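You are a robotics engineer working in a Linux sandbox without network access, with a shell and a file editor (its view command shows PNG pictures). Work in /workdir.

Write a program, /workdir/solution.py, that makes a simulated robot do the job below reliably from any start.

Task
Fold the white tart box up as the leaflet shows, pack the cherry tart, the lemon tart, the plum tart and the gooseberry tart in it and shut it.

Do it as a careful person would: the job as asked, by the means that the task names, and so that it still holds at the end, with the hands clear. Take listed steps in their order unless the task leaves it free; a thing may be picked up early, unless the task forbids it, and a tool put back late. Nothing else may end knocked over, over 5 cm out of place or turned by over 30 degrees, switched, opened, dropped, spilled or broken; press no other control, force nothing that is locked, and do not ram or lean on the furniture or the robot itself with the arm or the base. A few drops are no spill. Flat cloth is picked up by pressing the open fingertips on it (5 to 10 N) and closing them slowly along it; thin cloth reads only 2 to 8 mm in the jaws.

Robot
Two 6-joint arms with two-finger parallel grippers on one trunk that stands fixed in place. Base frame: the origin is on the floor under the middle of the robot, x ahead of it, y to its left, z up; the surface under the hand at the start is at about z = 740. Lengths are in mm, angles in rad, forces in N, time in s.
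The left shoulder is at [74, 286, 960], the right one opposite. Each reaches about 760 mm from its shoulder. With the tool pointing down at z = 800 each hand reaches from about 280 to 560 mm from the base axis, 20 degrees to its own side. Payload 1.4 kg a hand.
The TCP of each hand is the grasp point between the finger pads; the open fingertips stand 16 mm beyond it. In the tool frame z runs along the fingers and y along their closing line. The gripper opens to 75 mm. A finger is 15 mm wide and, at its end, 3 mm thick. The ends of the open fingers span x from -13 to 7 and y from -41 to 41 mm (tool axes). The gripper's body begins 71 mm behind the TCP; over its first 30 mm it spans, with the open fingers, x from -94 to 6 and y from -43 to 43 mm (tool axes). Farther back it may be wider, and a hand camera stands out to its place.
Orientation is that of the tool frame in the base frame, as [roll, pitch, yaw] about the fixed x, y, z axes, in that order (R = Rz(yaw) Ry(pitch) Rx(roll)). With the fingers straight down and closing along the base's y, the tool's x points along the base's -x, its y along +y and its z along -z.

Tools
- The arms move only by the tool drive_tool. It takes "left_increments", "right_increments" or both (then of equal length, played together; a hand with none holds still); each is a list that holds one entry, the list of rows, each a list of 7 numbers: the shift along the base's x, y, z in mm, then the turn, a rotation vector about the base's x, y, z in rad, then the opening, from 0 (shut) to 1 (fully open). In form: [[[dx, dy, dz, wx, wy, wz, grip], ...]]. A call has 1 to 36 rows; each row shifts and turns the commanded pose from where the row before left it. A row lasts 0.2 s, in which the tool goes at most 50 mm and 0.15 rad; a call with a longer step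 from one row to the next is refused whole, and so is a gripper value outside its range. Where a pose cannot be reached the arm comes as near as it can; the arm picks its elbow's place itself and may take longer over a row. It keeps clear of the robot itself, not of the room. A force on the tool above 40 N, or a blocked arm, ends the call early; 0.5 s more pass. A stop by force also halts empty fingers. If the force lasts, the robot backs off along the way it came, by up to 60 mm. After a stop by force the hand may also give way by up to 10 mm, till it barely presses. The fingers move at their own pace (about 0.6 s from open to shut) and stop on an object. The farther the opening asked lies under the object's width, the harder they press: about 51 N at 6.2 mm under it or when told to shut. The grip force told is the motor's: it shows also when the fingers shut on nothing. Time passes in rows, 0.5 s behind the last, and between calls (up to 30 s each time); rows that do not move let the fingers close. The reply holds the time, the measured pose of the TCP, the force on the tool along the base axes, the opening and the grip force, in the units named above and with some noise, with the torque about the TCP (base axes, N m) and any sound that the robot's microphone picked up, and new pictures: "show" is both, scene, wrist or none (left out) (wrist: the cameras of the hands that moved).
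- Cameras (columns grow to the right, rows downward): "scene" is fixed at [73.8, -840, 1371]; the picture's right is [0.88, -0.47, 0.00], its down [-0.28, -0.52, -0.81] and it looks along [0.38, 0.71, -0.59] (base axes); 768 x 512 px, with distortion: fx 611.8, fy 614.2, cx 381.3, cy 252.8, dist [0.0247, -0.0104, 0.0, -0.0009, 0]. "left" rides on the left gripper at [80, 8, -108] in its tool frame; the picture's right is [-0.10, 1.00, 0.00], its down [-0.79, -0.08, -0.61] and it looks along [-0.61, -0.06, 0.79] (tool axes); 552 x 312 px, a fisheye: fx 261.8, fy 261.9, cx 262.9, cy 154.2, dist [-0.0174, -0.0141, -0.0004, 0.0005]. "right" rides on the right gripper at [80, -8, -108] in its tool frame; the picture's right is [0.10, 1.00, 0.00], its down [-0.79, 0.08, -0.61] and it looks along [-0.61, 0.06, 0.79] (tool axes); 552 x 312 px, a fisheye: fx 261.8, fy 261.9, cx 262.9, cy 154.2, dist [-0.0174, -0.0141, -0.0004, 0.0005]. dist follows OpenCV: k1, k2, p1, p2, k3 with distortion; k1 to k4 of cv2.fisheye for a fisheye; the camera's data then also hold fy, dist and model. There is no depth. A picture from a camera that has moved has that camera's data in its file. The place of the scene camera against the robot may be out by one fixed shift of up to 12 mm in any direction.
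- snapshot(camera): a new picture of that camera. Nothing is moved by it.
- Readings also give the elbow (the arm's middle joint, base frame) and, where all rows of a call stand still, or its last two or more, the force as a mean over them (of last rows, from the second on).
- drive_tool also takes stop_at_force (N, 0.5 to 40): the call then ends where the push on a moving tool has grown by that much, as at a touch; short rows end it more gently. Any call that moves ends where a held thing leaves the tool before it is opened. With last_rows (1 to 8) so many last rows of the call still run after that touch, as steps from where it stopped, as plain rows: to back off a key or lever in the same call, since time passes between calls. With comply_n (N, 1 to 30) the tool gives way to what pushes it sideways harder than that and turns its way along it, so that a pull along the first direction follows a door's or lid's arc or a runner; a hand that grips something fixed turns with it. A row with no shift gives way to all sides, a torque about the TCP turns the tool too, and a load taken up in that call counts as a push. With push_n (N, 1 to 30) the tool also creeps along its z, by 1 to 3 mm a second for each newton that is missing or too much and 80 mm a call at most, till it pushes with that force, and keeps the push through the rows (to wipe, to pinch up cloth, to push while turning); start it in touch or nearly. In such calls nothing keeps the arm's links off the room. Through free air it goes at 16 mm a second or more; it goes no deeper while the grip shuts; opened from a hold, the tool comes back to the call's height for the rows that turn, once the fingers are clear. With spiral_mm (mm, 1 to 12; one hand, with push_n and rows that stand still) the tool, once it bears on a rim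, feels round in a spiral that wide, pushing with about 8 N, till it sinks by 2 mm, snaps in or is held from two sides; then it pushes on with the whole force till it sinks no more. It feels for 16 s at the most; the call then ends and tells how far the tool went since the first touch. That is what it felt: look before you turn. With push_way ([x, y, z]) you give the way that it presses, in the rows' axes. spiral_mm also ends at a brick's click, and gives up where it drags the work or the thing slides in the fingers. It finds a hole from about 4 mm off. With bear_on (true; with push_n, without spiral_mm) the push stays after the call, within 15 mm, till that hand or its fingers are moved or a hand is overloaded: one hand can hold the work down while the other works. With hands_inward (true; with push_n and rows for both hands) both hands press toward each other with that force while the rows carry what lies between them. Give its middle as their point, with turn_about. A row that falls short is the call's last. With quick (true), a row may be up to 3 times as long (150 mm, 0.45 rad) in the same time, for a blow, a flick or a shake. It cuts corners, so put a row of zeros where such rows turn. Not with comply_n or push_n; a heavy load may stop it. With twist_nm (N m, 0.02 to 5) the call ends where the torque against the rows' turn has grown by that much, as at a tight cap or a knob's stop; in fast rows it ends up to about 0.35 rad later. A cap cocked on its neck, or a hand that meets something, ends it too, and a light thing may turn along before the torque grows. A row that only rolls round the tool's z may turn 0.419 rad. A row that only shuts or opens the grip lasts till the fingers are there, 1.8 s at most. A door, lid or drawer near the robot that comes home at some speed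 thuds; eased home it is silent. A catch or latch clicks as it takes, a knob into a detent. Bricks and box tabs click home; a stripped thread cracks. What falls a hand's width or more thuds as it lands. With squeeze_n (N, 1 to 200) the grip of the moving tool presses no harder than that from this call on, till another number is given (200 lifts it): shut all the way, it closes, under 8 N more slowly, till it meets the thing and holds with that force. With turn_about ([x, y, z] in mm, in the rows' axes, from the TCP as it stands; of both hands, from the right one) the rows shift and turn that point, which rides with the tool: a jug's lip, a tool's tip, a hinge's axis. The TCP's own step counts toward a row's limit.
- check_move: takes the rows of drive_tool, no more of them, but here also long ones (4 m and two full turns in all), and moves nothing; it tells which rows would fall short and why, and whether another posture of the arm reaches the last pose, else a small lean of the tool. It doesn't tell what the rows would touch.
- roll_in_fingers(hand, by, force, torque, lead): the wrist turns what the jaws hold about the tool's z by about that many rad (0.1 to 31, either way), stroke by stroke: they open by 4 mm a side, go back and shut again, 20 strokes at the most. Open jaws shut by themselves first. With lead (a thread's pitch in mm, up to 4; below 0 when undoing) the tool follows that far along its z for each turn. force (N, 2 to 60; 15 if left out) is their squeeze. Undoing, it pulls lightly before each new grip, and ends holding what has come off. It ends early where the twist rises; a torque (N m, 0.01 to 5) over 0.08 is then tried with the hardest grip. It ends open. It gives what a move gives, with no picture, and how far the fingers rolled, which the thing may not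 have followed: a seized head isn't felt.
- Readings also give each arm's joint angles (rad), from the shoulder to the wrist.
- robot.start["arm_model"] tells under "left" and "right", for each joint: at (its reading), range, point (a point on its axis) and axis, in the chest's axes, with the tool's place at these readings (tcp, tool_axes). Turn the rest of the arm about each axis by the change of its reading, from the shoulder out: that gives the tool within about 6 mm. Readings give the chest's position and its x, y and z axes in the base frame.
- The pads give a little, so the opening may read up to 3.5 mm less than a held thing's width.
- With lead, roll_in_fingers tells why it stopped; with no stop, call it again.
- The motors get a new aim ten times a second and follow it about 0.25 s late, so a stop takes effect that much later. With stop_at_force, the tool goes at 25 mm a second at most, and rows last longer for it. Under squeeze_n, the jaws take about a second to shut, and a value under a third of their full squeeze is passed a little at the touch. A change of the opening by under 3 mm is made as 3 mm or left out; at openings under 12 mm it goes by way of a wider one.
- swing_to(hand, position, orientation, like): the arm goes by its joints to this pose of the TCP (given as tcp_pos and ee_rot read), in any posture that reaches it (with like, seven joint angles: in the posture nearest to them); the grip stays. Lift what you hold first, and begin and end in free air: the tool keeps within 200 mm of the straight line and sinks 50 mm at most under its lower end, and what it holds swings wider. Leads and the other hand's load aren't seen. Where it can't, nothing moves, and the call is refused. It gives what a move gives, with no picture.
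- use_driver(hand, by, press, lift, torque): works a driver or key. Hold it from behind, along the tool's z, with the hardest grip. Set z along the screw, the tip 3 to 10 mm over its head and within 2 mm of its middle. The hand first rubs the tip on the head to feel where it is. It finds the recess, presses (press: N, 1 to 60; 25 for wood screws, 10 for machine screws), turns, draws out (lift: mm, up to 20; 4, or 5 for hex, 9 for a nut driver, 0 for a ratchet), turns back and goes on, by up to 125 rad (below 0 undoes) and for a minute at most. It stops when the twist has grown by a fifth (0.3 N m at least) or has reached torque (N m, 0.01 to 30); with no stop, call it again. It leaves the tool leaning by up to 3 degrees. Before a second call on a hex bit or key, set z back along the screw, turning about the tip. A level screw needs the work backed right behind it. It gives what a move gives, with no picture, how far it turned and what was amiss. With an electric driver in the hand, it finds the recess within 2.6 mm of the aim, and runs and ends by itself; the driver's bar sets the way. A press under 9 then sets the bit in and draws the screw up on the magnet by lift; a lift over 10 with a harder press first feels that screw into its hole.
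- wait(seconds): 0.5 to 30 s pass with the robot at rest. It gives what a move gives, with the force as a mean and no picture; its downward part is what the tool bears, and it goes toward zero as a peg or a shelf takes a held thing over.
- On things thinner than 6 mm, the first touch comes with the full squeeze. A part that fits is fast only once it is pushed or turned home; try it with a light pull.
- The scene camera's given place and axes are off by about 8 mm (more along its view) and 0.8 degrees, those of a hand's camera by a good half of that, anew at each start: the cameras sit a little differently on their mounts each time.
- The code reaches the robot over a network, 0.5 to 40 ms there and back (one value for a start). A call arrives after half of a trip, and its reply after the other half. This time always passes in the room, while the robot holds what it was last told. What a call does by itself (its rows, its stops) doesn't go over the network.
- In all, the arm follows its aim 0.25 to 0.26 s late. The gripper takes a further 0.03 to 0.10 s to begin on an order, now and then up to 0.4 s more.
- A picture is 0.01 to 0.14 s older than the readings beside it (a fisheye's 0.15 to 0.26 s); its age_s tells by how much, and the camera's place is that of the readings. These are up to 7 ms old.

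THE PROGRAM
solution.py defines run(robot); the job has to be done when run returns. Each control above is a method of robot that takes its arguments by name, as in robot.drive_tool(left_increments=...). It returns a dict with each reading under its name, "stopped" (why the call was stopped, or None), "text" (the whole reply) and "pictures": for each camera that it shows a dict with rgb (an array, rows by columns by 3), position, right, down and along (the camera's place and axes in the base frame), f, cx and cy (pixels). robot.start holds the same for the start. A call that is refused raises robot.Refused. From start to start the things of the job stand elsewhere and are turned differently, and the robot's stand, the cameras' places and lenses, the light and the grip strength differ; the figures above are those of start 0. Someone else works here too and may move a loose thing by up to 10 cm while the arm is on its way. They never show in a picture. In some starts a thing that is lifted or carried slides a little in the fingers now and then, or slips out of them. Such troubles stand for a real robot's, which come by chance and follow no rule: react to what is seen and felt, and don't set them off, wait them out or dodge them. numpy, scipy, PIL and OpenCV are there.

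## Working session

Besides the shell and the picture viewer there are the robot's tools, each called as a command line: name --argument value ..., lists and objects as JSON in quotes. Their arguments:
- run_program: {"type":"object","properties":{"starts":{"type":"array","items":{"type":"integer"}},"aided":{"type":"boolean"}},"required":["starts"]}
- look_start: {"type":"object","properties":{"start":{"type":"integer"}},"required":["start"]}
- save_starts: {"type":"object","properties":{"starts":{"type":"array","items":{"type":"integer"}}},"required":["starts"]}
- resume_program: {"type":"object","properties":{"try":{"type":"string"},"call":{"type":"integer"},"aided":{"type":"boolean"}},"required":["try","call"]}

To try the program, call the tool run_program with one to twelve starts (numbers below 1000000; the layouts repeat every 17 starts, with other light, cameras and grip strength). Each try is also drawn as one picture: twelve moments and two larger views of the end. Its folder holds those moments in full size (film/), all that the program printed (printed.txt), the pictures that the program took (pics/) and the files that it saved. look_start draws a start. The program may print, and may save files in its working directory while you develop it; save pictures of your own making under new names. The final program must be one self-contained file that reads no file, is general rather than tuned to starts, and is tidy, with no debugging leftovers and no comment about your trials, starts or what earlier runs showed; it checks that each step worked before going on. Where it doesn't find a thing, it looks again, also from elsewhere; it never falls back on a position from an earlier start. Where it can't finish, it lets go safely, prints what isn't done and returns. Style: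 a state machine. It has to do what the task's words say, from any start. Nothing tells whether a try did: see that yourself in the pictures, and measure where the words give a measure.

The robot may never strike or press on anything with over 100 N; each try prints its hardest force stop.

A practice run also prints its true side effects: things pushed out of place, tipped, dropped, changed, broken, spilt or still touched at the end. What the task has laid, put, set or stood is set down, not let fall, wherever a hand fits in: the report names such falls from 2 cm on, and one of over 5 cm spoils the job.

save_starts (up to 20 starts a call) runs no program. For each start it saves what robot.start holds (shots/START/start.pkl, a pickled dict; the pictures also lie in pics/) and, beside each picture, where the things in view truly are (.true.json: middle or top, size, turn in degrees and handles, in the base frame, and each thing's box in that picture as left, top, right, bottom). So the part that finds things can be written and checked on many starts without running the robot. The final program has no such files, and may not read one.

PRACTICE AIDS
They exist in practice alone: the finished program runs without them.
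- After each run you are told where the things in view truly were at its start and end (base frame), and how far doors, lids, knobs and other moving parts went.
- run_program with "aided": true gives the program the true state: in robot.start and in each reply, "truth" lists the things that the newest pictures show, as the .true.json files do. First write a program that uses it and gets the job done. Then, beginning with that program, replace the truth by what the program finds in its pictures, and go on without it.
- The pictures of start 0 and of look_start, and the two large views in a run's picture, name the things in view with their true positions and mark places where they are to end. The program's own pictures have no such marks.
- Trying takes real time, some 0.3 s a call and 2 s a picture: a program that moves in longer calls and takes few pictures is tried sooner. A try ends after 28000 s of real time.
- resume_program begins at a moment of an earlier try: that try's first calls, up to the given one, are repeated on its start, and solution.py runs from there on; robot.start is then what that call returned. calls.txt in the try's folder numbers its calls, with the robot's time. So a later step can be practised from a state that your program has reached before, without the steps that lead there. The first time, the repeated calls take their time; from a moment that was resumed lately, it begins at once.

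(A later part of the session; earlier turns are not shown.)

```bash
cd /workdir/w; wc src/*.py; cat src/a_arm.py src/c_move.py
```

```text
   221   1336   9136 src/a_arm.py
   493   3388  25830 src/b_see.py
    95    613   4946 src/b_table.py
   121    642   5534 src/c_move.py
   444   3159  22275 src/d_plan.py
   202   1202  10135 src/e_job.py
   460   2353  22242 src/f_steps.py
  2036  12693 100098 total
"""Folds the white tart box, packs the four tarts in it and shuts it.

Lengths are in mm, forces in N, joint angles in rad; tool and fold angles are in degrees.
"""
import contextlib
import copy
import functools
import itertools
from collections import Counter, namedtuple

import cv2
import numpy as np
from scipy.spatial.distance import cdist
from scipy.spatial.transform import Rotation

X, Y, Z = np.eye(3)
TABLE = 740.0
HANDS = ('left', 'right')


class Trouble(Exception):
    """The job cannot go on."""


class Upset(Exception):
    """Things are not as the step in hand took them to be."""


# ---------------------------------------------------------------- geometry

def vec(*v):
    return np.array(v, float)


def unit(v):
    return v / (np.linalg.norm(v, axis=-1, keepdims=True) + 1e-12)


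def sin(deg):
    return np.sin(np.radians(deg))


def cos(deg):
    return np.cos(np.radians(deg))


def rot(w):
    return cv2.Rodrigues(np.array(w, float))[0]


def turn(axis, deg):
    return rot(axis * np.radians(deg))


def rotvec(R):
    return Rotation.from_matrix(R).as_rotvec()


def ori(yaw=0, pitch=0, roll=0):
    """Tool axes: fingers down and camera toward -x at zero; pitch leans the hand to the camera's side."""
    return turn(Z, yaw) @ turn(X, roll) @ turn(Y, 180 - pitch)


def other(hand):
    return HANDS[hand == 'left']


# ---------------------------------------------------------------- the arms

JOINTS = [0, 1, 3, 4, 5, 6]
SERVO = vec(80, 80, 80, 10, 10, 10) * 1000
FLEX = vec(0.05, 0.05, 0.12, 0.07, 0.07, 0.1) / SERVO
FRICTION = vec(3.5, 12, 7.5, 6.5, 7.5, 5.5) / 1000
LEVER = vec(1.5, 2, 1.5, 1, 1, 0.5)
SHOULDER, UPPER, FORE, WRIST, ELBOW_SET = 20.0, 264.0, 252.24, 74.0, 0.2402
WRIST_IN_TOOL = vec(-44.05, 0, -166.3)
OPEN = 75.0
TIP = vec(0, 0, 16)
PALM = vec(-94, 0, -62)

# Spheres that wrap a hand and forearm: link, centre, radius, and the way they ride with the fingers.
HULL = np.array(
    [(0, x, s * y, z, r, s * ride) for s in (-1, 1) for x, y, z, r, ride in (
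        (-3, 2, 10, 7, 1), (-7, 6, -18, 11, 1), (-5, 14, -46, 12, 1), (-35, 8, -42, 12, 1),
        (-90, 25, -62, 7, -1), (2, 33, -76, 6, 1), (-50, 44, -86, 8, 0), (-92, 33, -82, 9, 0))]
    + [(0, -44, 0, -100, 28, 0), (0, -43, 0, -159, 32, 0), (0, 88, 0, -124, 15, 0), (0, 40, 0, -125, 9, 0),
       (1, 72, 0, 0, 32, 0), (1, 13, 0, 4, 31, 0), (2, 0, 8, 8, 48, 0), (2, 0, 70, 50, 31, 0),
       (3, 0, 9, -14, 49, 0), (3, 0, 0, -95, 32, 0), (3, 0, 0, -170, 30, 0)])
HULL_LINK, HULL_RADIUS = HULL[:, 0].astype(int), HULL[:, 4]

Way = namedtuple('Way', 'at R opening force point', defaults=(np.zeros(3), TIP))
Way.__doc__ = 'The tool with axes R, its own spot `point` at `at`, exerting `force` there.'


class Arm:
    """One arm: its kinematics, what is known of its errors, and what it was last told."""

    def __init__(self, name, start):
        self.name = name
        self.side = 1 if name == 'left' else -1
        self.root = vec(60, 300 * self.side, 960)
        self.limits = np.array(start['arm_model'][name]['range'])[JOINTS]
        self.errors = np.zeros(18)
        self.holding = None
        self.read(start)
        self.let_go()

    def read(self, reply):
        self.q = np.array(reply[self.name + '_joint angles'])[JOINTS]
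        self.tcp = np.array(reply[self.name + '_tcp_pos'])
        self.axes = Rotation.from_euler('xyz', reply[self.name + '_ee_rot']).as_matrix()
        self.opening = reply[self.name + '_opening']

    def let_go(self):
        """Takes the present readings as the command, as the robot does after a stop."""
        self.command = self.tcp, self.axes
        self.aim = self.q.copy()
        self.lead = np.zeros(6)
        self.torque = np.zeros(6)
        self.force = np.zeros(3)
        self.asked = min(self.opening, OPEN)

    @property
    def offset(self):
        return self.errors[:6] + self.errors[6:12]

    def true_joints(self):
        return self.q + self.offset - FLEX * self.torque

    def forward(self, q):
        """The TCP, the tool's axes, and a point on and the direction of each joint's axis."""
        s = self.side
        out = vec(np.cos(q[0]), -s * np.sin(q[0]), 0)
        across = vec(-out[1], out[0], 0)
        link = lambda a: np.sin(a) * out + np.cos(a) * Z
        shoulder = self.root + SHOULDER * out
        elbow = shoulder + UPPER * link(q[1])
        cuff = elbow + FORE * link(q[1] + q[2] - ELBOW_SET)
        lean = q[1] + q[2] + q[3]
        wrist = cuff + WRIST * link(lean)
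        n = link(lean + np.pi / 2)
        z = np.sin(q[4]) * link(lean) - s * np.cos(q[4]) * across
        m = np.cos(q[4]) * s * link(lean) + np.sin(q[4]) * across
        c6, s6 = np.cos(q[5]), s * np.sin(q[5])
        R = np.array([c6 * n - s6 * m, s6 * n + c6 * m, z]).T
        return (wrist - R @ WRIST_IN_TOOL, R, np.array([self.root, shoulder, elbow, cuff, wrist, wrist]),
                np.array([-s * Z, across, across, across, -s * n, -s * z]))

    def inverse(self, tcp, R):
        """The joint angles for a pose, and the reach that is left over."""
        s = self.side
        w = tcp + R @ WRIST_IN_TOOL - self.root
        a = np.arctan2(w[1], w[0])
        out, across, z = vec(np.cos(a), np.sin(a), 0), vec(-np.sin(a), np.cos(a), 0), R[:, 2]
        lean = np.arctan2(z @ out, z[2]) % (2 * np.pi)
        n = np.cos(lean) * out - np.sin(lean) * Z
        r, h = w @ out - SHOULDER - WRIST * np.sin(lean), w[2] - WRIST * np.cos(lean)
        d = np.hypot(r, h)
        bend = np.arccos(np.clip((d * d - UPPER ** 2 - FORE ** 2) / (2 * UPPER * FORE), -1, 1))
        up = np.arctan2(r, h) - np.arctan2(FORE * np.sin(bend), UPPER + FORE * np.cos(bend))
        q = vec(-s * a, up, bend + ELBOW_SET, lean - up - bend - ELBOW_SET,
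                np.arccos(np.clip(-s * z @ across, -1, 1)), s * np.arctan2(n @ R[:, 1], n @ R[:, 0]))
        return q, UPPER + FORE - d

    def solve(self, way):
        """True joint angles and joint torques for a way point, and how far it is from being out of reach."""
        q, spare = self.inverse(way.at - way.R @ way.point, way.R)
        torque = np.zeros(6)
        if np.any(way.force):
            _, _, points, axes = self.forward(q)
            torque = np.cross(axes, way.at - points) @ way.force
        told = q - self.offset + (FLEX + 1 / SERVO) * torque
        low, high = np.minimum(told, q - self.offset + 0.03), np.maximum(told, q - self.offset - 0.03)
        room = min((low - self.limits[:, 0]).min(), (self.limits[:, 1] - high).min(), low[2] - ELBOW_SET - 0.2)
        return q, torque, min(200 * room + min(spare, 0), 100 * (0.52 - np.linalg.norm(torque / SERVO * LEVER)))

    def links(self, q):
        """Origins and axes of the tool, the wrist, the cuff and the forearm."""
        tcp, R, points, axes = self.forward(q)
        pairs = ((self.side * axes[4], R[:, 2]), (axes[3], unit(points[4] - points[3])),
                 (axes[3], unit(points[3] - points[2])))
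        return points[[0, 4, 3, 3]] + np.outer([1, 0, 0, 0], tcp - points[0]), \
            np.array([R] + [np.array([x, np.cross(z, x), z]).T for x, z in pairs])

    def hull(self, q, opening):
        origins, frames = self.links(q)
        centres = HULL[:, 1:4] + np.outer(HULL[:, 5], Y) * opening / 2
        return origins[HULL_LINK] + np.einsum('nij,nj->ni', frames[HULL_LINK], centres)

    def here(self, point=TIP):
        """The way point that the arm is holding."""
        tcp, R = self.forward(self.aim + self.offset)[:2]
        return Way(tcp + R @ point, R, self.asked, self.force, point)

    def shortfall(self, way):
        """How far the tool is from a way point, and the further force that would take it there."""
        tcp, R, points, axes = self.forward(self.true_joints())
        miss = way.at - tcp - R @ way.point
        J = np.cross(axes, way.at - points)
        return miss, np.linalg.solve(J.T @ (J * (FLEX + 1 / SERVO)[:, None]), miss)

    def row(self, way):
        """The drive row that takes the arm on to a way point, with friction and give allowed for."""
        q, self.torque, _ = self.solve(way)
        aim = q - self.offset
        self.lead = np.clip(self.lead + 8 * (aim - self.aim), -FRICTION, FRICTION)
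        self.aim, self.force, self.asked = aim, way.force, way.opening
        tcp, R = self.forward(aim + self.lead + (FLEX + 1 / SERVO) * self.torque)[:2]
        row = [*(tcp - self.command[0]), *rotvec(R @ self.command[1].T), 0 if self.holding else np.clip(way.opening / OPEN, 0, 1)]
        self.command = tcp, R
        return np.array(row)

    def correct(self):
        """Makes up for what the joints fell short of their aim in free air; gives the miss at the fingertips."""
        miss = self.aim - self.q
        wrong = np.abs(miss) > 0.0015
        overshot = np.where(miss * self.lead < 0, 0.4 * miss.clip(-0.008, 0.008), 0)
        self.command = self.forward(self.aim + self.lead - (miss - overshot) * wrong)[:2]
        self.lead = np.where(wrong, np.sign(miss) * FRICTION, self.lead)
        (a, A), (b, B) = self.forward(self.aim)[:2], self.forward(self.q)[:2]
        return np.linalg.norm(a - b + (A - B) @ TIP)


# ---------------------------------------------------------------- moving

def between(a, b, step, twist):
    """How many rows it takes from one way point to the next."""
    return max(1, int(np.ceil(max(
        np.linalg.norm(b.at - a.at) / step, np.linalg.norm(rotvec(b.R @ a.R.T)) / twist,
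        np.linalg.norm(b.force - a.force) / 2.5))))


def blend(a, b, share):
    return Way(a.at + (b.at - a.at) * share, rot(rotvec(b.R @ a.R.T) * share) @ a.R, b.opening,
               a.force + (b.force - a.force) * share, b.point)


def by_point(way, point):
    """The same way point, told by another spot of the tool."""
    return way._replace(at=way.at + way.R @ (point - way.point), point=point)


class Rig:
    """The robot's two arms and cameras."""

    def __init__(self, robot):
        self.robot = robot
        self.arms = {h: Arm(h, robot.start) for h in HANDS}
        self.box = Tracker(self.arms, robot.start)
        self.table = Table(self.box)
        self.clicks = 0
        self.slipped = False

    def take(self, reply):
        for arm in self.arms.values():
            arm.read(reply)
        self.clicks += str(reply.get('heard')).count('click')
        return reply

    def drive(self, ways, **options):
        """Drives one row to each way point; tells whether all were played."""
        rows = {h: [] for h in ways}
        for i in range(max(len(w) for w in ways.values())):
            steps = {h: self.arms[h].row(w[min(i, len(w) - 1)]) for h, w in ways.items()}
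            parts = 1 + int(max(max(np.linalg.norm(s[:3]) / 49, np.linalg.norm(s[3:6]) / 0.148) for s in steps.values()))
            for h, step in steps.items():
                rows[h] += [np.r_[step[:6] / parts, step[6]].tolist()] * parts
        for first in range(0, len(rows[h]), 36):
            calls = {h + '_increments': [rows[h][first:first + 36]] for h in ways}
            reply = self.take(self.robot.drive_tool(**calls, show='none', **options))
            if reply['stopped'] or 'out of reach' in reply['text']:
                self.halt(ways, reply['stopped'])
                return False
        return True

    def halt(self, moving, reason):
        """A stop leaves both hands slack, so one that was pressing takes that up again."""
        pressing = {h: [arm.here()] for h, arm in self.arms.items() if reason and h not in moving and arm.force.any()}
        for h in HANDS if reason else moving:
            self.arms[h].let_go()
        if pressing:
            self.follow(pressing)
        self.slipped = 'left the tool' in str(reason)

    def follow(self, paths, step=30.0, twist=0.11, **options):
        """Takes the hands along straight lines through their way points, in step with each other."""
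        rows = {h: [] for h in paths}
        now = {h: self.arms[h].here() for h in paths}
        for i in range(max(len(p) for p in paths.values())):
            goals = {h: p[min(i, len(p) - 1)] for h, p in paths.items()}
            now = {h: by_point(now[h], goals[h].point) for h in paths}
            count = max(between(now[h], goals[h], step, twist) for h in paths)
            for h in paths:
                rows[h] += [blend(now[h], goals[h], (k + 1) / count) for k in range(count)]
            now = goals
        return self.drive(rows, **options)

    def insist(self, paths, **options):
        """Follows way points, and does so again if it was only the card slipping in the jaws that stopped it."""
        for _ in range(3):
            if self.follow(paths, **options):
                return True
            if not self.slipped:
                break
        return False

    def push_along(self, hand, ways, most, **options):
        """Follows way points against a load, pushing harder, up to `most`, wherever the tool falls short."""
        extra = np.zeros(3)
        for way in ways:
            for _ in range(3):
                force = way.force + extra
                force *= min(1, most / (np.linalg.norm(force) + 1e-6))
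                if not self.insist({hand: [way._replace(force=force)]}, step=8, **options):
                    return False
                miss, wanting = self.arms[hand].shortfall(way)
                extra = force - way.force + 0.7 * wanting * min(1, 5 / np.linalg.norm(wanting))
                if np.linalg.norm(miss) < 5:
                    break
        return True

    def swing(self, goals):
        """Takes the hands to their goals by even turns of the joints."""
        ends = {h: (self.arms[h].aim + self.arms[h].offset, self.arms[h].solve(g)[0]) for h, g in goals.items()}
        pace = vec(0.06, 0.06, 0.07, 0.09, 0.11, 0.11)
        count = 1 + int(max(np.linalg.norm((b - a) / pace) for a, b in ends.values()))
        return self.drive({h: [Way(*self.arms[h].forward(q)[:2], goals[h].opening, point=np.zeros(3))
                               for q in np.linspace(a, b, count + 1)[1:]] for h, (a, b) in ends.items()})

    def view(self, hand):
        view = View(self.robot.snapshot(camera=hand)['pictures'][hand], self.box.screens(hand, self.table.in_slots().values()))
        self.box.forget_play(hand)
        self.box.see_fingers(hand, view)
        return view

    def settle(self, goals):
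        """Brings hands that are in free air right to their way points."""
        self.follow({h: [goal] for h, goal in goals.items()})
        for _ in range(3):
            if max([self.arms[h].correct() for h in goals]) < 1.0:
                break
            self.drive({h: [goal] for h, goal in goals.items()})
```

```bash
cd /workdir/w; cat src/e_job.py
```

```text
# ---------------------------------------------------------------- planning and looking

def gap(a, b):
    """The least distance between the hulls of the two arms, each in several postures."""
    return (cdist(a.reshape(-1, 3), b.reshape(-1, 3))
            - np.tile(HULL_RADIUS, len(a))[:, None] - np.tile(HULL_RADIUS, len(b))).min()


TRAVEL_HEIGHTS = (110, 165, 220, 275)
CARTON_LOOKOUTS = ((400, 190), (340, 230), (440, 170))
TABLE_LOOKOUTS = ((350, 200, -10, -20), (450, 380, 0, 20), (400, 230, -10, 0), (350, 420, 15, -20), (380, 300, -25, 10))


class Worker(Rig):
    """Chooses among plans, travels between them, and looks for the carton and the tarts."""

    def __init__(self, robot):
        super().__init__(robot)
        self.carton_seen = False
        self.cramped = False
        self.unmoved = False
        self.rounds = 0

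    def clearance(self, arm, hulls, touched=(), tart=None):
        """The least distance from an arm in these postures to the robot, the leaflet, the tarts and the carton."""
        x, y, z = np.moveaxis(hulls, -1, 0)
        beyond = lambda *parts: np.linalg.norm(np.maximum(parts, 0), axis=0)
        gaps = [beyond(x - 155, np.abs(z - 850) - 15), self.table.from_leaflet(hulls) + 15,
                beyond(np.hypot(x - arm.root[0], y - arm.root[1]) - 62, 860 - z) + 99 * (HULL_LINK > 0),
                z - TABLE + 99 * (HULL[:, 5] != 0) + 8]
        gaps += [beyond(np.hypot(x - foot[0], y - foot[1]) - TART_RADIUS, z - foot[2] - TART_HEIGHT) + 6
                 for name, foot in self.table.feet().items() if name != tart]
        return min((np.array(gaps) - HULL_RADIUS).min(), self.box.gap(hulls, touched))

    def room(self, plan):
        """The least margin, roughly in mm, that a plan keeps to the arm's limits and to what is around."""
        arm, least, hulls, told = self.arms[plan.hand], 40, [], []
        for way in plan.ways():
            q, torque, room = arm.solve(way)
            least = min(least, room)
            if least < 0:
                return least
            hulls.append(arm.hull(q, way.opening))
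            told += [arm.hull(q + torque / SERVO, way.opening)] if torque.any() else []
        plan.hulls = np.array(hulls + told)
        plate = np.hypot(np.maximum(plan.hulls[..., 0] - 155, 0), np.maximum(np.abs(plan.hulls[..., 2] - 850) - 15, 0))
        return min(least, (plate - HULL_RADIUS).min(),
                   self.clearance(arm, np.array(hulls), plan.touched, getattr(plan, 'tart', None)))

    def ranked(self, plans):
        return sorted((x for x in ((self.room(p), p) for p in plans) if x[0] > 0), key=lambda x: -x[0])

    def accept(self, options, enough):
        """The best option of the first group that has one with room enough, or else the best of all."""
        most, best = 0, None
        for group in options:
            most, best = max([(most, best)] + list(group), key=lambda x: x[0])
            if most > enough:
                break
        if not best:
            self.cramped = True
            raise Upset
        return best

    def choose(self, groups, enough=12):
        return self.accept((self.ranked(group) for group in groups), enough)

    def choose_pair(self, helpers, groups, enough=12):
        """Plans for a helping hand and a working hand that leave room for each other."""
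        helping = functools.cache(lambda hand: self.ranked(helpers(hand)))
        return self.accept(([(min(room, spare, gap(helper.hulls, plan.hulls)), (helper, plan))
                             for room, plan in self.ranked(group)[:6] for spare, helper in helping(other(plan.hand))]
                            for group in groups), enough)

    def above(self, hand, way, height):
        """The way point lifted to a height, and drawn back as far as the arm needs for that."""
        way = way._replace(at=way.at + Z * max(0, TABLE + height - way.at[2]), force=np.zeros(3))
        inward = unit((self.arms[hand].root - way.at) * (1, 1, 0))
        for back, lean in sorted(itertools.product(range(0, 130, 10), range(0, 41, 4)), key=lambda x: x[0] + 3 * x[1]):
            drawn = way._replace(at=way.at + back * inward, R=turn(np.cross(Z, inward), lean) @ way.R)
            if self.arms[hand].solve(drawn)[2] > 6:
                return drawn
        return way

    def passage(self, hand, start, goal):
        """The two ends of a swing that is high enough to clear the carton."""
        arm, options = self.arms[hand], []
        for height in TRAVEL_HEIGHTS:
            ends = [self.above(hand, way, height) for way in (start, goal)]
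            hulls = [arm.hull(q, OPEN) for q in np.linspace(*(arm.solve(way)[0] for way in ends), 14)]
            options.append((self.box.gap(np.array(hulls), ()), ends))
            if options[-1][0] > 32:
                break
        return max(options, key=lambda x: x[0])[1]

    def go(self, goals):
        now = {h: self.arms[h].here(goals[h].point) for h in goals}
        if any(np.linalg.norm(now[h].at - g.at) > 45 or np.linalg.norm(rotvec(now[h].R @ g.R.T)) > 0.5
               for h, g in goals.items()):
            ends = {h: self.passage(h, now[h], g) for h, g in goals.items()}
            self.follow({h: [ends[h][0]] for h in goals})
            self.swing({h: ends[h][1] for h in goals})
        self.follow({h: [g, g] for h, g in goals.items()})

    def park(self, hand):
        arm = self.arms[hand]
        if arm.tcp[2] < 950 or arm.tcp[1] * arm.side < 350:
            self.go({hand: Way(vec(290, 400 * arm.side, 960), ori(0, 10), OPEN)})

    def withdraw(self):
        """Lifts the hands off whatever they are at."""
        self.follow({h: [self.above(h, arm.here(), 110)] for h, arm in self.arms.items()}, squeeze_n=self.squeeze())

    def squeeze(self):
        return TART_SQUEEZE if any(arm.holding for arm in self.arms.values()) else 200

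    def back_off(self, goals):
        """Takes hands that were stopped into free air, and finds out where their commands stand."""
        self.swing(goals)
        self.settle(goals)

    def lookout(self, hand, x, y, yaw, pitch):
        arm = self.arms[hand]
        for height in (200, 250, 300):
            way = self.above(hand, Way(vec(x, y, TABLE), ori(yaw * arm.side, pitch), OPEN), height)
            if self.box.gap(arm.hull(arm.solve(way)[0], OPEN)[None], ()) > 60:
                break
        return way

    def look(self, hand):
        """Takes a picture and finds the carton in it; upsets the step if it is not about where it was thought to be."""
        box, view = self.box, self.view(hand)
        before, least, self.unmoved = copy.copy(box), FAIR_FIT if self.unmoved else GOOD_FIT, False
        if not box.see_carton(hand, view, least):
            box.search({hand: view}, 70, 16)
            if not box.see_carton(hand, view):
                box.origin, box.R = before.origin, before.R
                self.carton_seen = False
        if not self.carton_seen or np.linalg.norm(box.origin - before.origin) > 30 or abs(box.yaw - before.yaw) > 10:
            raise Upset
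        return view

    def survey(self, reach, twist):
        """Finds the carton anew, from high up and with both cameras."""
        box = self.box
        for x, y in CARTON_LOOKOUTS:
            self.go({h: self.lookout(h, x, box.at(0, -60, 0)[1] + y * a.side, -10, 0) for h, a in self.arms.items()})
            views, before = {h: self.view(h) for h in HANDS}, copy.copy(box)
            box.search(views, reach, twist)
            self.carton_seen = any([box.see_carton(h, views[h]) for h in HANDS])
            if self.carton_seen:
                self.unmoved = np.linalg.norm(box.origin - before.origin) < 8 and abs(box.yaw - before.yaw) < 3
                return
            box.origin, box.R = before.origin, before.R
        raise Trouble('the carton is not to be seen')

    def find_tarts(self, chart=False):
        """Looks over the table from more and more places, until all tarts that are not packed have been seen."""
        table, best = self.table, {}
        wanted = [name for name in FILLINGS if name not in self.table.packed]
        aside, self.rounds = (0, 1, -1)[self.rounds % 3], self.rounds + 1
        for count, (x, y, yaw, pitch) in enumerate(TABLE_LOOKOUTS):
            self.go({h: self.lookout(h, x, (y + 45 * abs(aside)) * a.side, yaw + 20 * aside, pitch)
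                     for h, a in self.arms.items()})
            for hand in HANDS:
                view = self.view(hand)
                if chart:
                    table.chart(hand, view)
                for name in wanted:
                    foot, score = table.match(hand, view, name, vec(480, 0, TABLE), 620)
                    if score > best.get(name, (0.4,))[0]:
                        best[name] = score, foot
            if count >= 2 * chart and len(best) == len(wanted) and min(score for score, _ in best.values()) > 0.65:
                break
        table.tarts = {name: foot for name, (_, foot) in best.items()}

    def spot_tart(self, hand, name):
        """Finds a tart near its known place in a new picture; gives how far it was from there."""
        table, view = self.table, self.view(hand)
        before = table.tarts.pop(name)
        foot, score = table.match(hand, view, name, before, 130)
        if score < 0.45:
            raise Upset
        table.tarts[name] = foot
        return np.linalg.norm(foot - before)

    def in_carton(self, foot):
        return np.abs((foot - self.box.origin) @ self.box.R)[:2].max() < 75

    def count_packed(self, hand, view):
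        """Notes which tarts stand in their slots, and where the others in the carton are."""
        for name in FILLINGS:
            foot, score = self.table.match(hand, view, name, self.box.at(0, 0, CARD), 75)
            if score > 0.5 and self.in_carton(foot):
                spot = (foot - self.box.origin) @ self.box.R
                self.table.packed.pop(name, None)
                self.table.tarts[name] = foot
                if cdist([spot], SLOTS).min() < 9:
                    self.table.packed[name] = spot
                    del self.table.tarts[name]
```

```bash
cd /workdir/w; cat src/f_steps.py
```

```text
# ---------------------------------------------------------------- the steps

TART_SQUEEZE = 4
LOCKED = {'front': (90, 2), 'rim': (81, 2), 'inner': (99, 2), 'near side': (89, 2), 'far side': (89, 2),
          'near front ear': (90, 2), 'far front ear': (90, 2)}
SPRUNG = [{'front': (front, 6), 'rim': (rim, 3), 'inner': (inner, 8)}
          for front in (28, 40, 52) for rim, inner in ((4, 46), (8, 64), (20, 82))]


class Folder(Worker):
    """The steps of the job. Each makes one attempt, and tells whether the step is seen to be done."""

    def __init__(self, robot):
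        super().__init__(robot)
        self.goal = None
        self.bite, self.bitten = None, Counter()
        self.presses = 0
        self.grasp_pitch = 0

    def find_things(self):
        box = self.box
        self.survey(200, 44)
        for hand, v in (('right', -150), ('left', 20)):
            self.park(other(hand))
            for yaw, height in ((25, 110), (-15, 60)):
                way = Way(box.at(-30, v, height), box.R @ ori(yaw * self.arms[hand].side, 10), OPEN)
                self.go({hand: self.above(hand, way, height)})
                box.see_carton(hand, self.view(hand))
        self.find_tarts(chart=True)
        self.goal = min((vec(x, y, TABLE) for x in range(358, 403, 11) for y in range(-25, 36, 15)), key=self.drawback)
        return True

    def sweep(self, goal):
        """The carton's edges on its way to a place, where it stands square to the robot."""
        box = self.box
        return np.array([box.moved(k * (goal - box.origin), -k * box.yaw).marks() for k in np.linspace(0, 1, 12)])

    def in_the_way(self, goal):
        sweep = self.sweep(goal)
        away = lambda foot: np.linalg.norm(sweep - foot, axis=2).min(1) - TART_RADIUS
        return [name for name, foot in self.table.tarts.items()
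                if not self.in_carton(foot) and (away(foot)[-1] < 30 or away(foot)[2:].min() < 8)]

    def drawback(self, goal):
        """What speaks against working at a place: the arms' reach, the table's edge, the leaflet and the tarts."""
        return (abs(goal[0] - 380) / 15 + abs(goal[1] - 5) / 30 + max(0, self.table.near_edge() + 80 - goal[0]) / 5
                + max(0, 50 - self.table.from_leaflet(self.sweep(goal)[-1]).min()) / 8 + len(self.in_the_way(goal)))

    def misplaced(self):
        off = np.linalg.norm((self.goal - self.box.origin)[:2]) + 2.5 * abs(self.box.yaw)
        return off > (8 if self.cramped else 42) or bool(self.cramped and self.in_the_way(self.goal))

    def move_carton(self):
        """Sets aside a tart that is in the way or, once none is, slides the carton to its place."""
        box = self.box
        for name in self.in_the_way(self.goal)[:1]:
            return self.move_tart(name, self.asides)
        plan = self.choose(carries(box, self.goal))
        hand = plan.hand
        self.park(other(hand))
        self.go({hand: plan.hover})
        self.look(hand)
        plan = Carry(box, self.goal, *plan.variant)
        self.follow({hand: [plan.hover, blend(plan.near, plan.hover, 0.6)]})
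        self.settle({hand: plan.near})
        self.follow({hand: plan.take + plan.work}, step=10, twist=0.04, squeeze_n=28)
        self.settle({hand: plan.work[-1]})
        self.follow({hand: plan.leave}, step=15, squeeze_n=200)
        box.origin, box.R = self.goal + (box.origin[2] - TABLE) * Z, turn(Z, -box.yaw) @ box.R
        box.loosen(shift=8, yaw=4, folds=1)
        self.cramped = False
        self.look(hand)

    def crease(self, names, wanted):
        """Bites a panel over, unless it already stands up by itself. A bite that gains nothing gives way to another."""
        box, plan = self.box, self.bite
        plan = Bite(box, plan.name, *plan.variant) if plan and plan.name in names else None
        fresh = lambda plan: self.bitten[plan.attempt] < 3
        if not plan or self.room(plan) < 12 or not fresh(plan):
            plan = self.choose(filter(fresh, group) for group in bites(box, [plan.name] if plan else names))
        self.bite, name, hand = plan, plan.name, plan.hand
        self.park(other(hand))
        self.go({hand: plan.hover})
        self.look(hand)
        start = reach_and_bend(box, name)[1]
        if start > wanted:
            return True
        plan = Bite(box, name, *plan.variant)
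        if self.room(plan) < 0:
            return False
        self.bitten[plan.attempt] += 1
        self.follow({hand: [plan.hover]})
        self.settle({hand: plan.near})
        bent = self.follow({hand: plan.land}, step=8) and self.follow({hand: plan.work}, step=8, squeeze_n=plan.squeeze)
        if bent and (plan.reached > 120 or name == 'rim'):
            self.robot.wait(seconds=25)
        if not (bent and self.follow({hand: plan.leave}, step=10, squeeze_n=200)):
            self.back_off({hand: plan.leave[-1]})
        box.loosen(shift=5, yaw=2, folds=0.5)
        rest = max(start, rest_angle(plan.reached))
        if name == 'rim':
            box.expect('rim', 0.1 * rest, 3)
            box.expect('inner', 0.9 * rest, 8, (-3, 0.9 * rest + 18))
        else:
            box.expect(name, rest, 10, (max(start - 6, 0), rest + 18))
        return False

    def raise_side(self, name):
        return self.box[name] > 74 and not self.box.ranges or self.crease([name], 74)

    @contextlib.contextmanager
    def team_up(self, helpers, groups):
        """One hand presses the carton down, and the other comes to where its work begins."""
        box, (hold, plan) = self.box, self.choose_pair(helpers, groups)
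        self.park(plan.hand)
        self.go({hold.hand: hold.hover})
        self.look(hold.hand)
        hold, stood = type(hold)(box, *hold.variant), {name: box[name] for name in hold.touched}
        self.follow({hold.hand: [hold.hover, blend(hold.near, hold.hover, 0.55)]})
        self.settle({hold.hand: hold.near})
        self.follow({hold.hand: hold.take}, step=6, twist=0.05, squeeze_n=28)
        for name in stood:
            box.expect(name, 90, 2)
        try:
            self.go({plan.hand: plan.hover})
            yield hold, plan
        finally:
            self.follow({hold.hand: hold.leave}, step=15, squeeze_n=200)
            box.loosen(shift=3, yaw=1.5, folds=1)
            for name, angle in stood.items():
                box.expect(name, angle, 3)

    def fold_ear(self, name):
        box = self.box
        if box[name] > 70 and not box.ranges:
            return True
        places = {'left': (40, 112, 170), 'right': (-40, -120, -230)}
        with self.team_up(lambda hand: holds(box, hand, places[hand]), ear_twists(box, name)) as (_, plan):
            hand = plan.hand
            self.look(hand)
            plan = EarTwist(box, name, *plan.variant)
            self.follow({hand: [plan.hover, plan.near._replace(at=plan.near.at + 30 * Z)]})
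            self.settle({hand: plan.near})
            self.follow({hand: plan.take + plan.work}, step=10, squeeze_n=28)
            self.robot.wait(seconds=20)
            self.follow({hand: plan.leave}, step=12, squeeze_n=200)
        box.expect(name, 85, 10, (0, 110))
        self.look(hand)
        return box[name] > 70

    def lift(self, wall, wanted):
        box = self.box
        if box[wall] > wanted:
            return True
        places = (-30, -50) if wall == 'front' else (20, 35)
        with self.team_up(lambda hand: holds(box, hand, places, 15), lifts(box, wall)) as (_, plan):
            name, hand = plan.variant[:2]
            self.look(hand)
            plan = Lift(box, wall, *plan.variant)
            self.follow({hand: [plan.hover, blend(plan.near, plan.hover, 0.55)]})
            self.settle({hand: plan.near})
            self.follow({hand: plan.take + plan.work}, step=10, squeeze_n=28)
            self.robot.wait(seconds=15)
            self.follow({hand: plan.leave}, step=12, squeeze_n=200)
        box.expect(wall, plan.rest, 8, (0, 48))
        box.expect(name, box[name], 8, (box[name] - 24, box[name] + 9))
        self.look(hand)
        return box[wall] > wanted

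    def lock_front(self):
        """The side that leans out more is held upright, which gives the front wall a firm stop."""
        box = self.box
        if self.locked():
            return True
        sides = [name for name in SIDES if box[name] < min(box[side] for side in SIDES) + 1.5]
        with self.team_up(lambda hand: braces(box, sides, hand), wall_rolls(box)) as (brace, plan):
            hand = plan.hand
            self.look(hand)
            plan = WallRoll(box, *plan.variant)
            if not (self.roll_wall(plan) and self.follow({brace.hand: [brace.ease]}) and self.press_tabs(plan)):
                self.back_off({hand: plan.leave[-1]})
        box.guesses = [LOCKED] + SPRUNG * (self.clicks < 2)
        self.look(hand)
        return self.locked()

    def locked(self):
        """The front wall stands by itself, and its tabs have clicked or will go no deeper."""
        return self.box['front'] > 80 and (self.clicks > 1 or self.presses > 2)

    def roll_wall(self, plan):
        """Rolls the inner wall down and pinches it, again and again until the hand has sunk right over the wall."""
        hand = plan.hand
        if plan.stand:
            self.clicks = self.presses = 0
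        self.follow({hand: [plan.hover._replace(opening=45)] * 2})
        self.settle({hand: plan.near})
        going = self.push_along(hand, plan.stand, 12, squeeze_n=28)
        for first in (0, 1, 1, 1):
            going = going and self.push_along(hand, plan.roll[first:], 18) and self.insist({hand: plan.pinch}, step=8, squeeze_n=28)
            if self.arms[hand].shortfall(plan.pinch[0])[0][2] > -9:
                break
        return going

    def press_tabs(self, plan):
        """Presses on the rim while the jaws part and shut by turns, until both tabs have clicked."""
        hand = plan.hand
        self.presses += 1
        going = self.insist({hand: plan.tilt}, step=8, twist=0.06)
        for way in plan.press:
            if going and self.clicks < 2:
                going = self.insist({hand: [way] * 4})
        return going and self.insist({hand: plan.leave}, step=12, squeeze_n=200)

    def raise_lid(self):
        box = self.box
        if box['back'] > 34:
            return True
        leaning = lambda hand: [hold for hold in holds(box, hand, (45,), 15) if abs(hold.variant[4]) > 20]
        with self.team_up(leaning, lid_pushes(box, False)) as (_, plan):
            plan = LidPush(box, False, *plan.variant)
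            self.follow({plan.hand: [plan.hover, plan.near] + plan.work + [plan.home]}, step=12)
            self.robot.wait(seconds=25)
            self.follow({plan.hand: plan.leave}, step=15)
        box.guesses = [{'back': (back, 7), 'lid': (lid, 7)} for back, lid in ((44, 18), (54, 18), (32, 10), (18, 0))]
        self.park(plan.hand)
        self.view_inside()
        return box['back'] > 34

    def view_inside(self):
        self.park('right')
        self.go({'left': self.above('left', Way(self.box.at(10, 30, 0), self.box.R @ ori(-60, 0), OPEN), 135)})
        self.count_packed('left', self.look('left'))

    def asides(self, name, arm, pitch):
        """Ways to set a tart down on bare table, off the carton's path and apart from the other tarts."""
        foot, spots = self.table.tarts[name], self.table.free_spots(50)[::7]
        others = [at for key, at in self.table.tarts.items() if key != name] + [arm.root]
        spots = spots[(cdist(spots, self.sweep(self.goal)[:, ::4].reshape(-1, 3)).min(1) > TART_RADIUS + 55)
                      & (cdist(spots, others).min(1) > 105)]
        reach = np.linalg.norm((spots - arm.root)[:, :2], axis=1)
        cost = np.linalg.norm(spots - foot, axis=1) + 2 * np.maximum(np.abs(reach - 400 - 1.5 * pitch) - 50, 0)
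        return [plan for spot in spots[np.argsort(cost)[:30:6]] for plan in grasps(spot, name, arm, pitch, OPEN, (0,))]

    def slots(self, name, arm, pitch):
        """Ways to set a tart down in a slot that no other tart is in."""
        others = [foot for key, foot in self.table.feet().items() if key != name] + [arm.root]
        feet = [foot for foot in map(self.box.at, SLOTS) if cdist([foot], others).min() > 2 * TART_RADIUS + 1]
        return [plan for foot in feet for plan in boxed_grasps(self.box, foot, name, arm, pitch)]

    def tart_moves(self, name, places):
        """Pairs of a grasp and a way to set the tart down, with the hand as upright as its reach allows.

        A tart that takes a very slanted hand is only brought nearer.
        """
        foot = self.table.tarts[name]
        arm = self.arms['left' if foot[1] > self.box.origin[1] else 'right']
        for pitch in (5, 18, -12, 30, 40, 50, 58):
            takes = self.ranked(boxed_grasps(self.box, foot, name, arm, pitch) if self.in_carton(foot)
                                else grasps(foot, name, arm, pitch, OPEN))
            puts = self.ranked((places if pitch < 45 else self.asides)(name, arm, pitch)) if takes else []
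            yield [(min(takes[0][0], room), (takes[0][1], put)) for room, put in puts[:1]]

    def move_tart(self, name, places):
        take, put = self.accept(self.tart_moves(name, places), 14)
        hand, arm, tarts = take.hand, self.arms[take.hand], self.table.tarts
        self.park(other(hand))
        self.go({hand: take.hover})
        if self.spot_tart(hand, name) > 25:
            return
        take = Grasp(tarts[name], *take.variant)
        self.settle({hand: take.near})
        if take.variant[3] < 35 and self.spot_tart(hand, name) > 12:
            return
        take = Grasp(tarts[name], *take.variant)
        self.follow({hand: [take.near]})
        self.settle({hand: take.down})
        arm.holding, self.grasp_pitch = name, take.variant[3]
        self.follow({hand: [take.down] * 12}, squeeze_n=TART_SQUEEZE)
        del tarts[name]
        self.follow({hand: [take.near]}, step=12)
        self.check_grip(arm)
        self.set_down(put)

    def check_grip(self, arm):
        if not 36 < arm.opening < 60:
            arm.holding = None
            self.follow({arm.name: [arm.here()._replace(opening=OPEN)] * 4}, squeeze_n=200)
            raise Upset

    def set_down(self, put):
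        box, name, hand, arm = self.box, put.tart, put.hand, self.arms[put.hand]
        boxed, spot = self.in_carton(put.foot), (put.foot - box.origin) @ box.R
        self.go({hand: put.hover})
        self.check_grip(arm)
        view = self.look(hand) if boxed else self.view(hand)
        put = Grasp(box.at(spot) if boxed else put.foot, *put.variant, self.grip_point(hand, view))
        self.follow({hand: [put.hover]})
        self.settle({hand: put.near})
        self.check_grip(arm)
        self.settle({hand: put.down._replace(at=put.down.at + 6 * Z)})
        self.follow({hand: [put.down] * 3}, step=3)
        arm.holding = None
        self.follow({hand: [put.down] * 4})
        self.follow({hand: [put.near, put.hover]}, step=15, squeeze_n=200)
        self.table.tarts[name] = put.foot
        if boxed:
            self.view_inside()
        else:
            self.spot_tart(hand, name)

    def grip_point(self, hand, view):
        """Where the middle of the held tart's top is in the tool's frame."""
        arm = self.arms[hand]
        tcp, R = arm.forward(arm.true_joints())[:2]
        foot, score = self.table.match(hand, view, arm.holding, tcp + R @ GRIP - TART_HEIGHT * Z, 24)
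        slid = (foot + TART_HEIGHT * Z - tcp) @ R - GRIP
        return GRIP + unit(slid) * max(0, np.linalg.norm(slid) - 4) * (score > 0.5)

    def pack(self):
        """Packs one more tart: first one that stands askew in the carton, then the farthest."""
        tarts = self.table.tarts
        if tarts:
            reach = lambda foot: min(np.linalg.norm(foot - arm.root) for arm in self.arms.values())
            self.move_tart(max(tarts, key=lambda name: (self.in_carton(tarts[name]), reach(tarts[name]))), self.slots)
        return len(self.table.packed) == len(FILLINGS)

    def shut(self):
        box = self.box
        if box['lid'] > 74:
            return True
        stop, push = self.choose_pair(lambda hand: stops(box, hand), lid_pushes(box, True))
        tuck = self.choose(tucks(box))
        self.go({stop.hand: stop.hover})
        self.look(stop.hand)
        stop, push, tuck = Stop(box, *stop.variant), LidPush(box, True, *push.variant), Tuck(box, *tuck.variant)
        self.follow({stop.hand: [stop.hover, stop.near]})
        self.settle({stop.hand: stop.press})
        self.go({push.hand: push.hover})
        self.follow({push.hand: [push.near] + push.work[:4]}, step=12)
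        self.push_along(push.hand, push.work[4:] + [push.home], 7)
        self.follow({stop.hand: stop.leave}, step=20)
        self.swing({tuck.hand: tuck.hover._replace(at=tuck.hover.at + 50 * box.R @ Y)})
        self.follow({tuck.hand: [tuck.hover]})
        self.settle({tuck.hand: tuck.near})
        for way in tuck.work:
            backing = box.R @ Y * max(0, -way.force @ box.R @ Y - 1)
            self.follow({tuck.hand: [way], push.hand: [push.home._replace(force=backing)]}, step=6)
        self.follow({push.hand: push.leave}, step=15)
        self.follow({tuck.hand: tuck.leave}, step=12)
        self.follow({h: [self.above(h, a.here(), 230)] for h, a in self.arms.items()})
        box.loosen(shift=6, yaw=2, folds=1)
        box.guesses = [{'back': (87, 2), 'lid': (83, 4), 'flap': (93, 3)}] + [
            {'back': (back, 7), 'lid': (lid, 7), 'flap': (62, 7)} for back, lid in ((50, 30), (50, 45), (62, 45), (75, 60))]
        self.park(push.hand)
        self.go({tuck.hand: self.lookout(tuck.hand, *box.at(0, 70, 0)[:2], -30, 5)})
        self.look(tuck.hand)
        return box['lid'] > 74

    def press_lid(self):
        box = self.box
        plan = self.choose(lid_presses(box))
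        self.go({plan.hand: plan.hover})
        self.look(plan.hand)
        if box['back'] + box['lid'] > 177:
            return True
        plan = LidPress(box, *plan.variant)
        self.follow({plan.hand: [plan.hover, plan.near]})
        self.push_along(plan.hand, plan.work, 12)
        self.robot.wait(seconds=25)
        self.follow({plan.hand: plan.leave}, step=12)
        box.loosen(shift=2, yaw=1)
        box.guesses = [{'back': (88, 1.5), 'lid': (lid, 3), 'flap': (180 - lid, 3)} for lid in (84, 89, 94)]
        return False


# ---------------------------------------------------------------- the state machine

# The main line of states: what each is to do, the step with its arguments, and how often it may be tried.
STATES = [('find the things', Folder.find_things, (), 2),
          ('raise a side', Folder.crease, (SIDES, 50), 18),
          *[('raise the ' + name, Folder.raise_side, (name,), 18) for name in SIDES],
          *[('fold in the ' + name, Folder.fold_ear, (name,), 6) for name in EARS],
          ('crease the inner wall', Folder.crease, (['rim'], 45), 18),
          ('raise the front wall', Folder.lift, ('front', 24), 6),
          ('lock the front wall', Folder.lock_front, (), 6),
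          *[('fold the ' + name, Folder.crease, ([name], 81), 18) for name in WINGS],
          ('fold the flap', Folder.crease, (['flap'], 45), 18),
          ('crease the back wall', Folder.lift, ('back', 10), 6),
          ('raise the lid', Folder.raise_lid, (), 5),
          ('pack the tarts', Folder.pack, (), 24),
          ('shut the lid', Folder.shut, (), 6),
          ('press the lid home', Folder.press_lid, (), 6)]
DETOURS = {'find the carton again': 30, 'put the tart down': 8, 'find the tarts': 9, 'bring the carton within reach': 20}


class Job(Folder):
    """Goes through STATES in their order, by way of a detour whenever the carton or a tart is out of place."""

    def __init__(self, robot):
        super().__init__(robot)
        self.stage = 0
        self.tries = Counter()

    def next_state(self):
        carrying = [arm for arm in self.arms.values() if arm.holding]
        if self.stage and not self.carton_seen:
            return 'find the carton again', Job.survey, (140, 28)
        if carrying:
            return 'put the tart down', Job.put_down, (carrying[0],)
        if self.stage and len(self.table.feet()) < len(FILLINGS):
            return 'find the tarts', Job.seek_tarts, ()
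        if 1 < self.stage < len(STATES) - 1 and not self.box.ranges and self.misplaced():
            return 'bring the carton within reach', Job.move_carton, ()
        return STATES[self.stage][:3]

    def seek_tarts(self):
        if self.box['back'] > 34:
            self.view_inside()
        if len(self.table.feet()) < len(FILLINGS):
            self.find_tarts()

    def put_down(self, arm, anywhere=False):
        """Sets down a tart that is still in the hand: in the carton if that can be done, or else on the table."""
        pitch = self.grasp_pitch
        self.table.tarts[arm.holding] = arm.tcp * (1, 1, 0) + TABLE * Z
        groups = [self.slots, self.asides][anywhere or self.box['back'] < 34 or self.tries['put the tart down'] > 3:]
        put = self.choose(places(arm.holding, arm, pitch) for places in groups)
        del self.table.tarts[arm.holding]
        self.set_down(put)

    def advance(self):
        name, step, arguments = self.next_state()
        self.tries[name] += 1
        if self.tries[name] > DETOURS.get(name, STATES[self.stage][3]):
            raise Trouble('could not ' + name)
        try:
            if step(self, *arguments) and name not in DETOURS:
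                self.stage, self.cramped = self.stage + 1, False
        except Upset:
            self.withdraw()

    def work(self):
        try:
            while self.stage < len(STATES):
                self.advance()
            print('The box is folded, packed and shut.')
        except (Trouble, self.robot.Refused) as trouble:
            print('Stopped: %s. Not done: %s.' % (trouble, ', '.join(state[0] for state in STATES[self.stage:])))
        self.withdraw()
        for hand, arm in self.arms.items():
            with contextlib.suppress(Upset):
                if arm.holding:
                    self.put_down(arm, anywhere=True)
            self.park(hand)


def run(robot):
    Job(robot).work()
```

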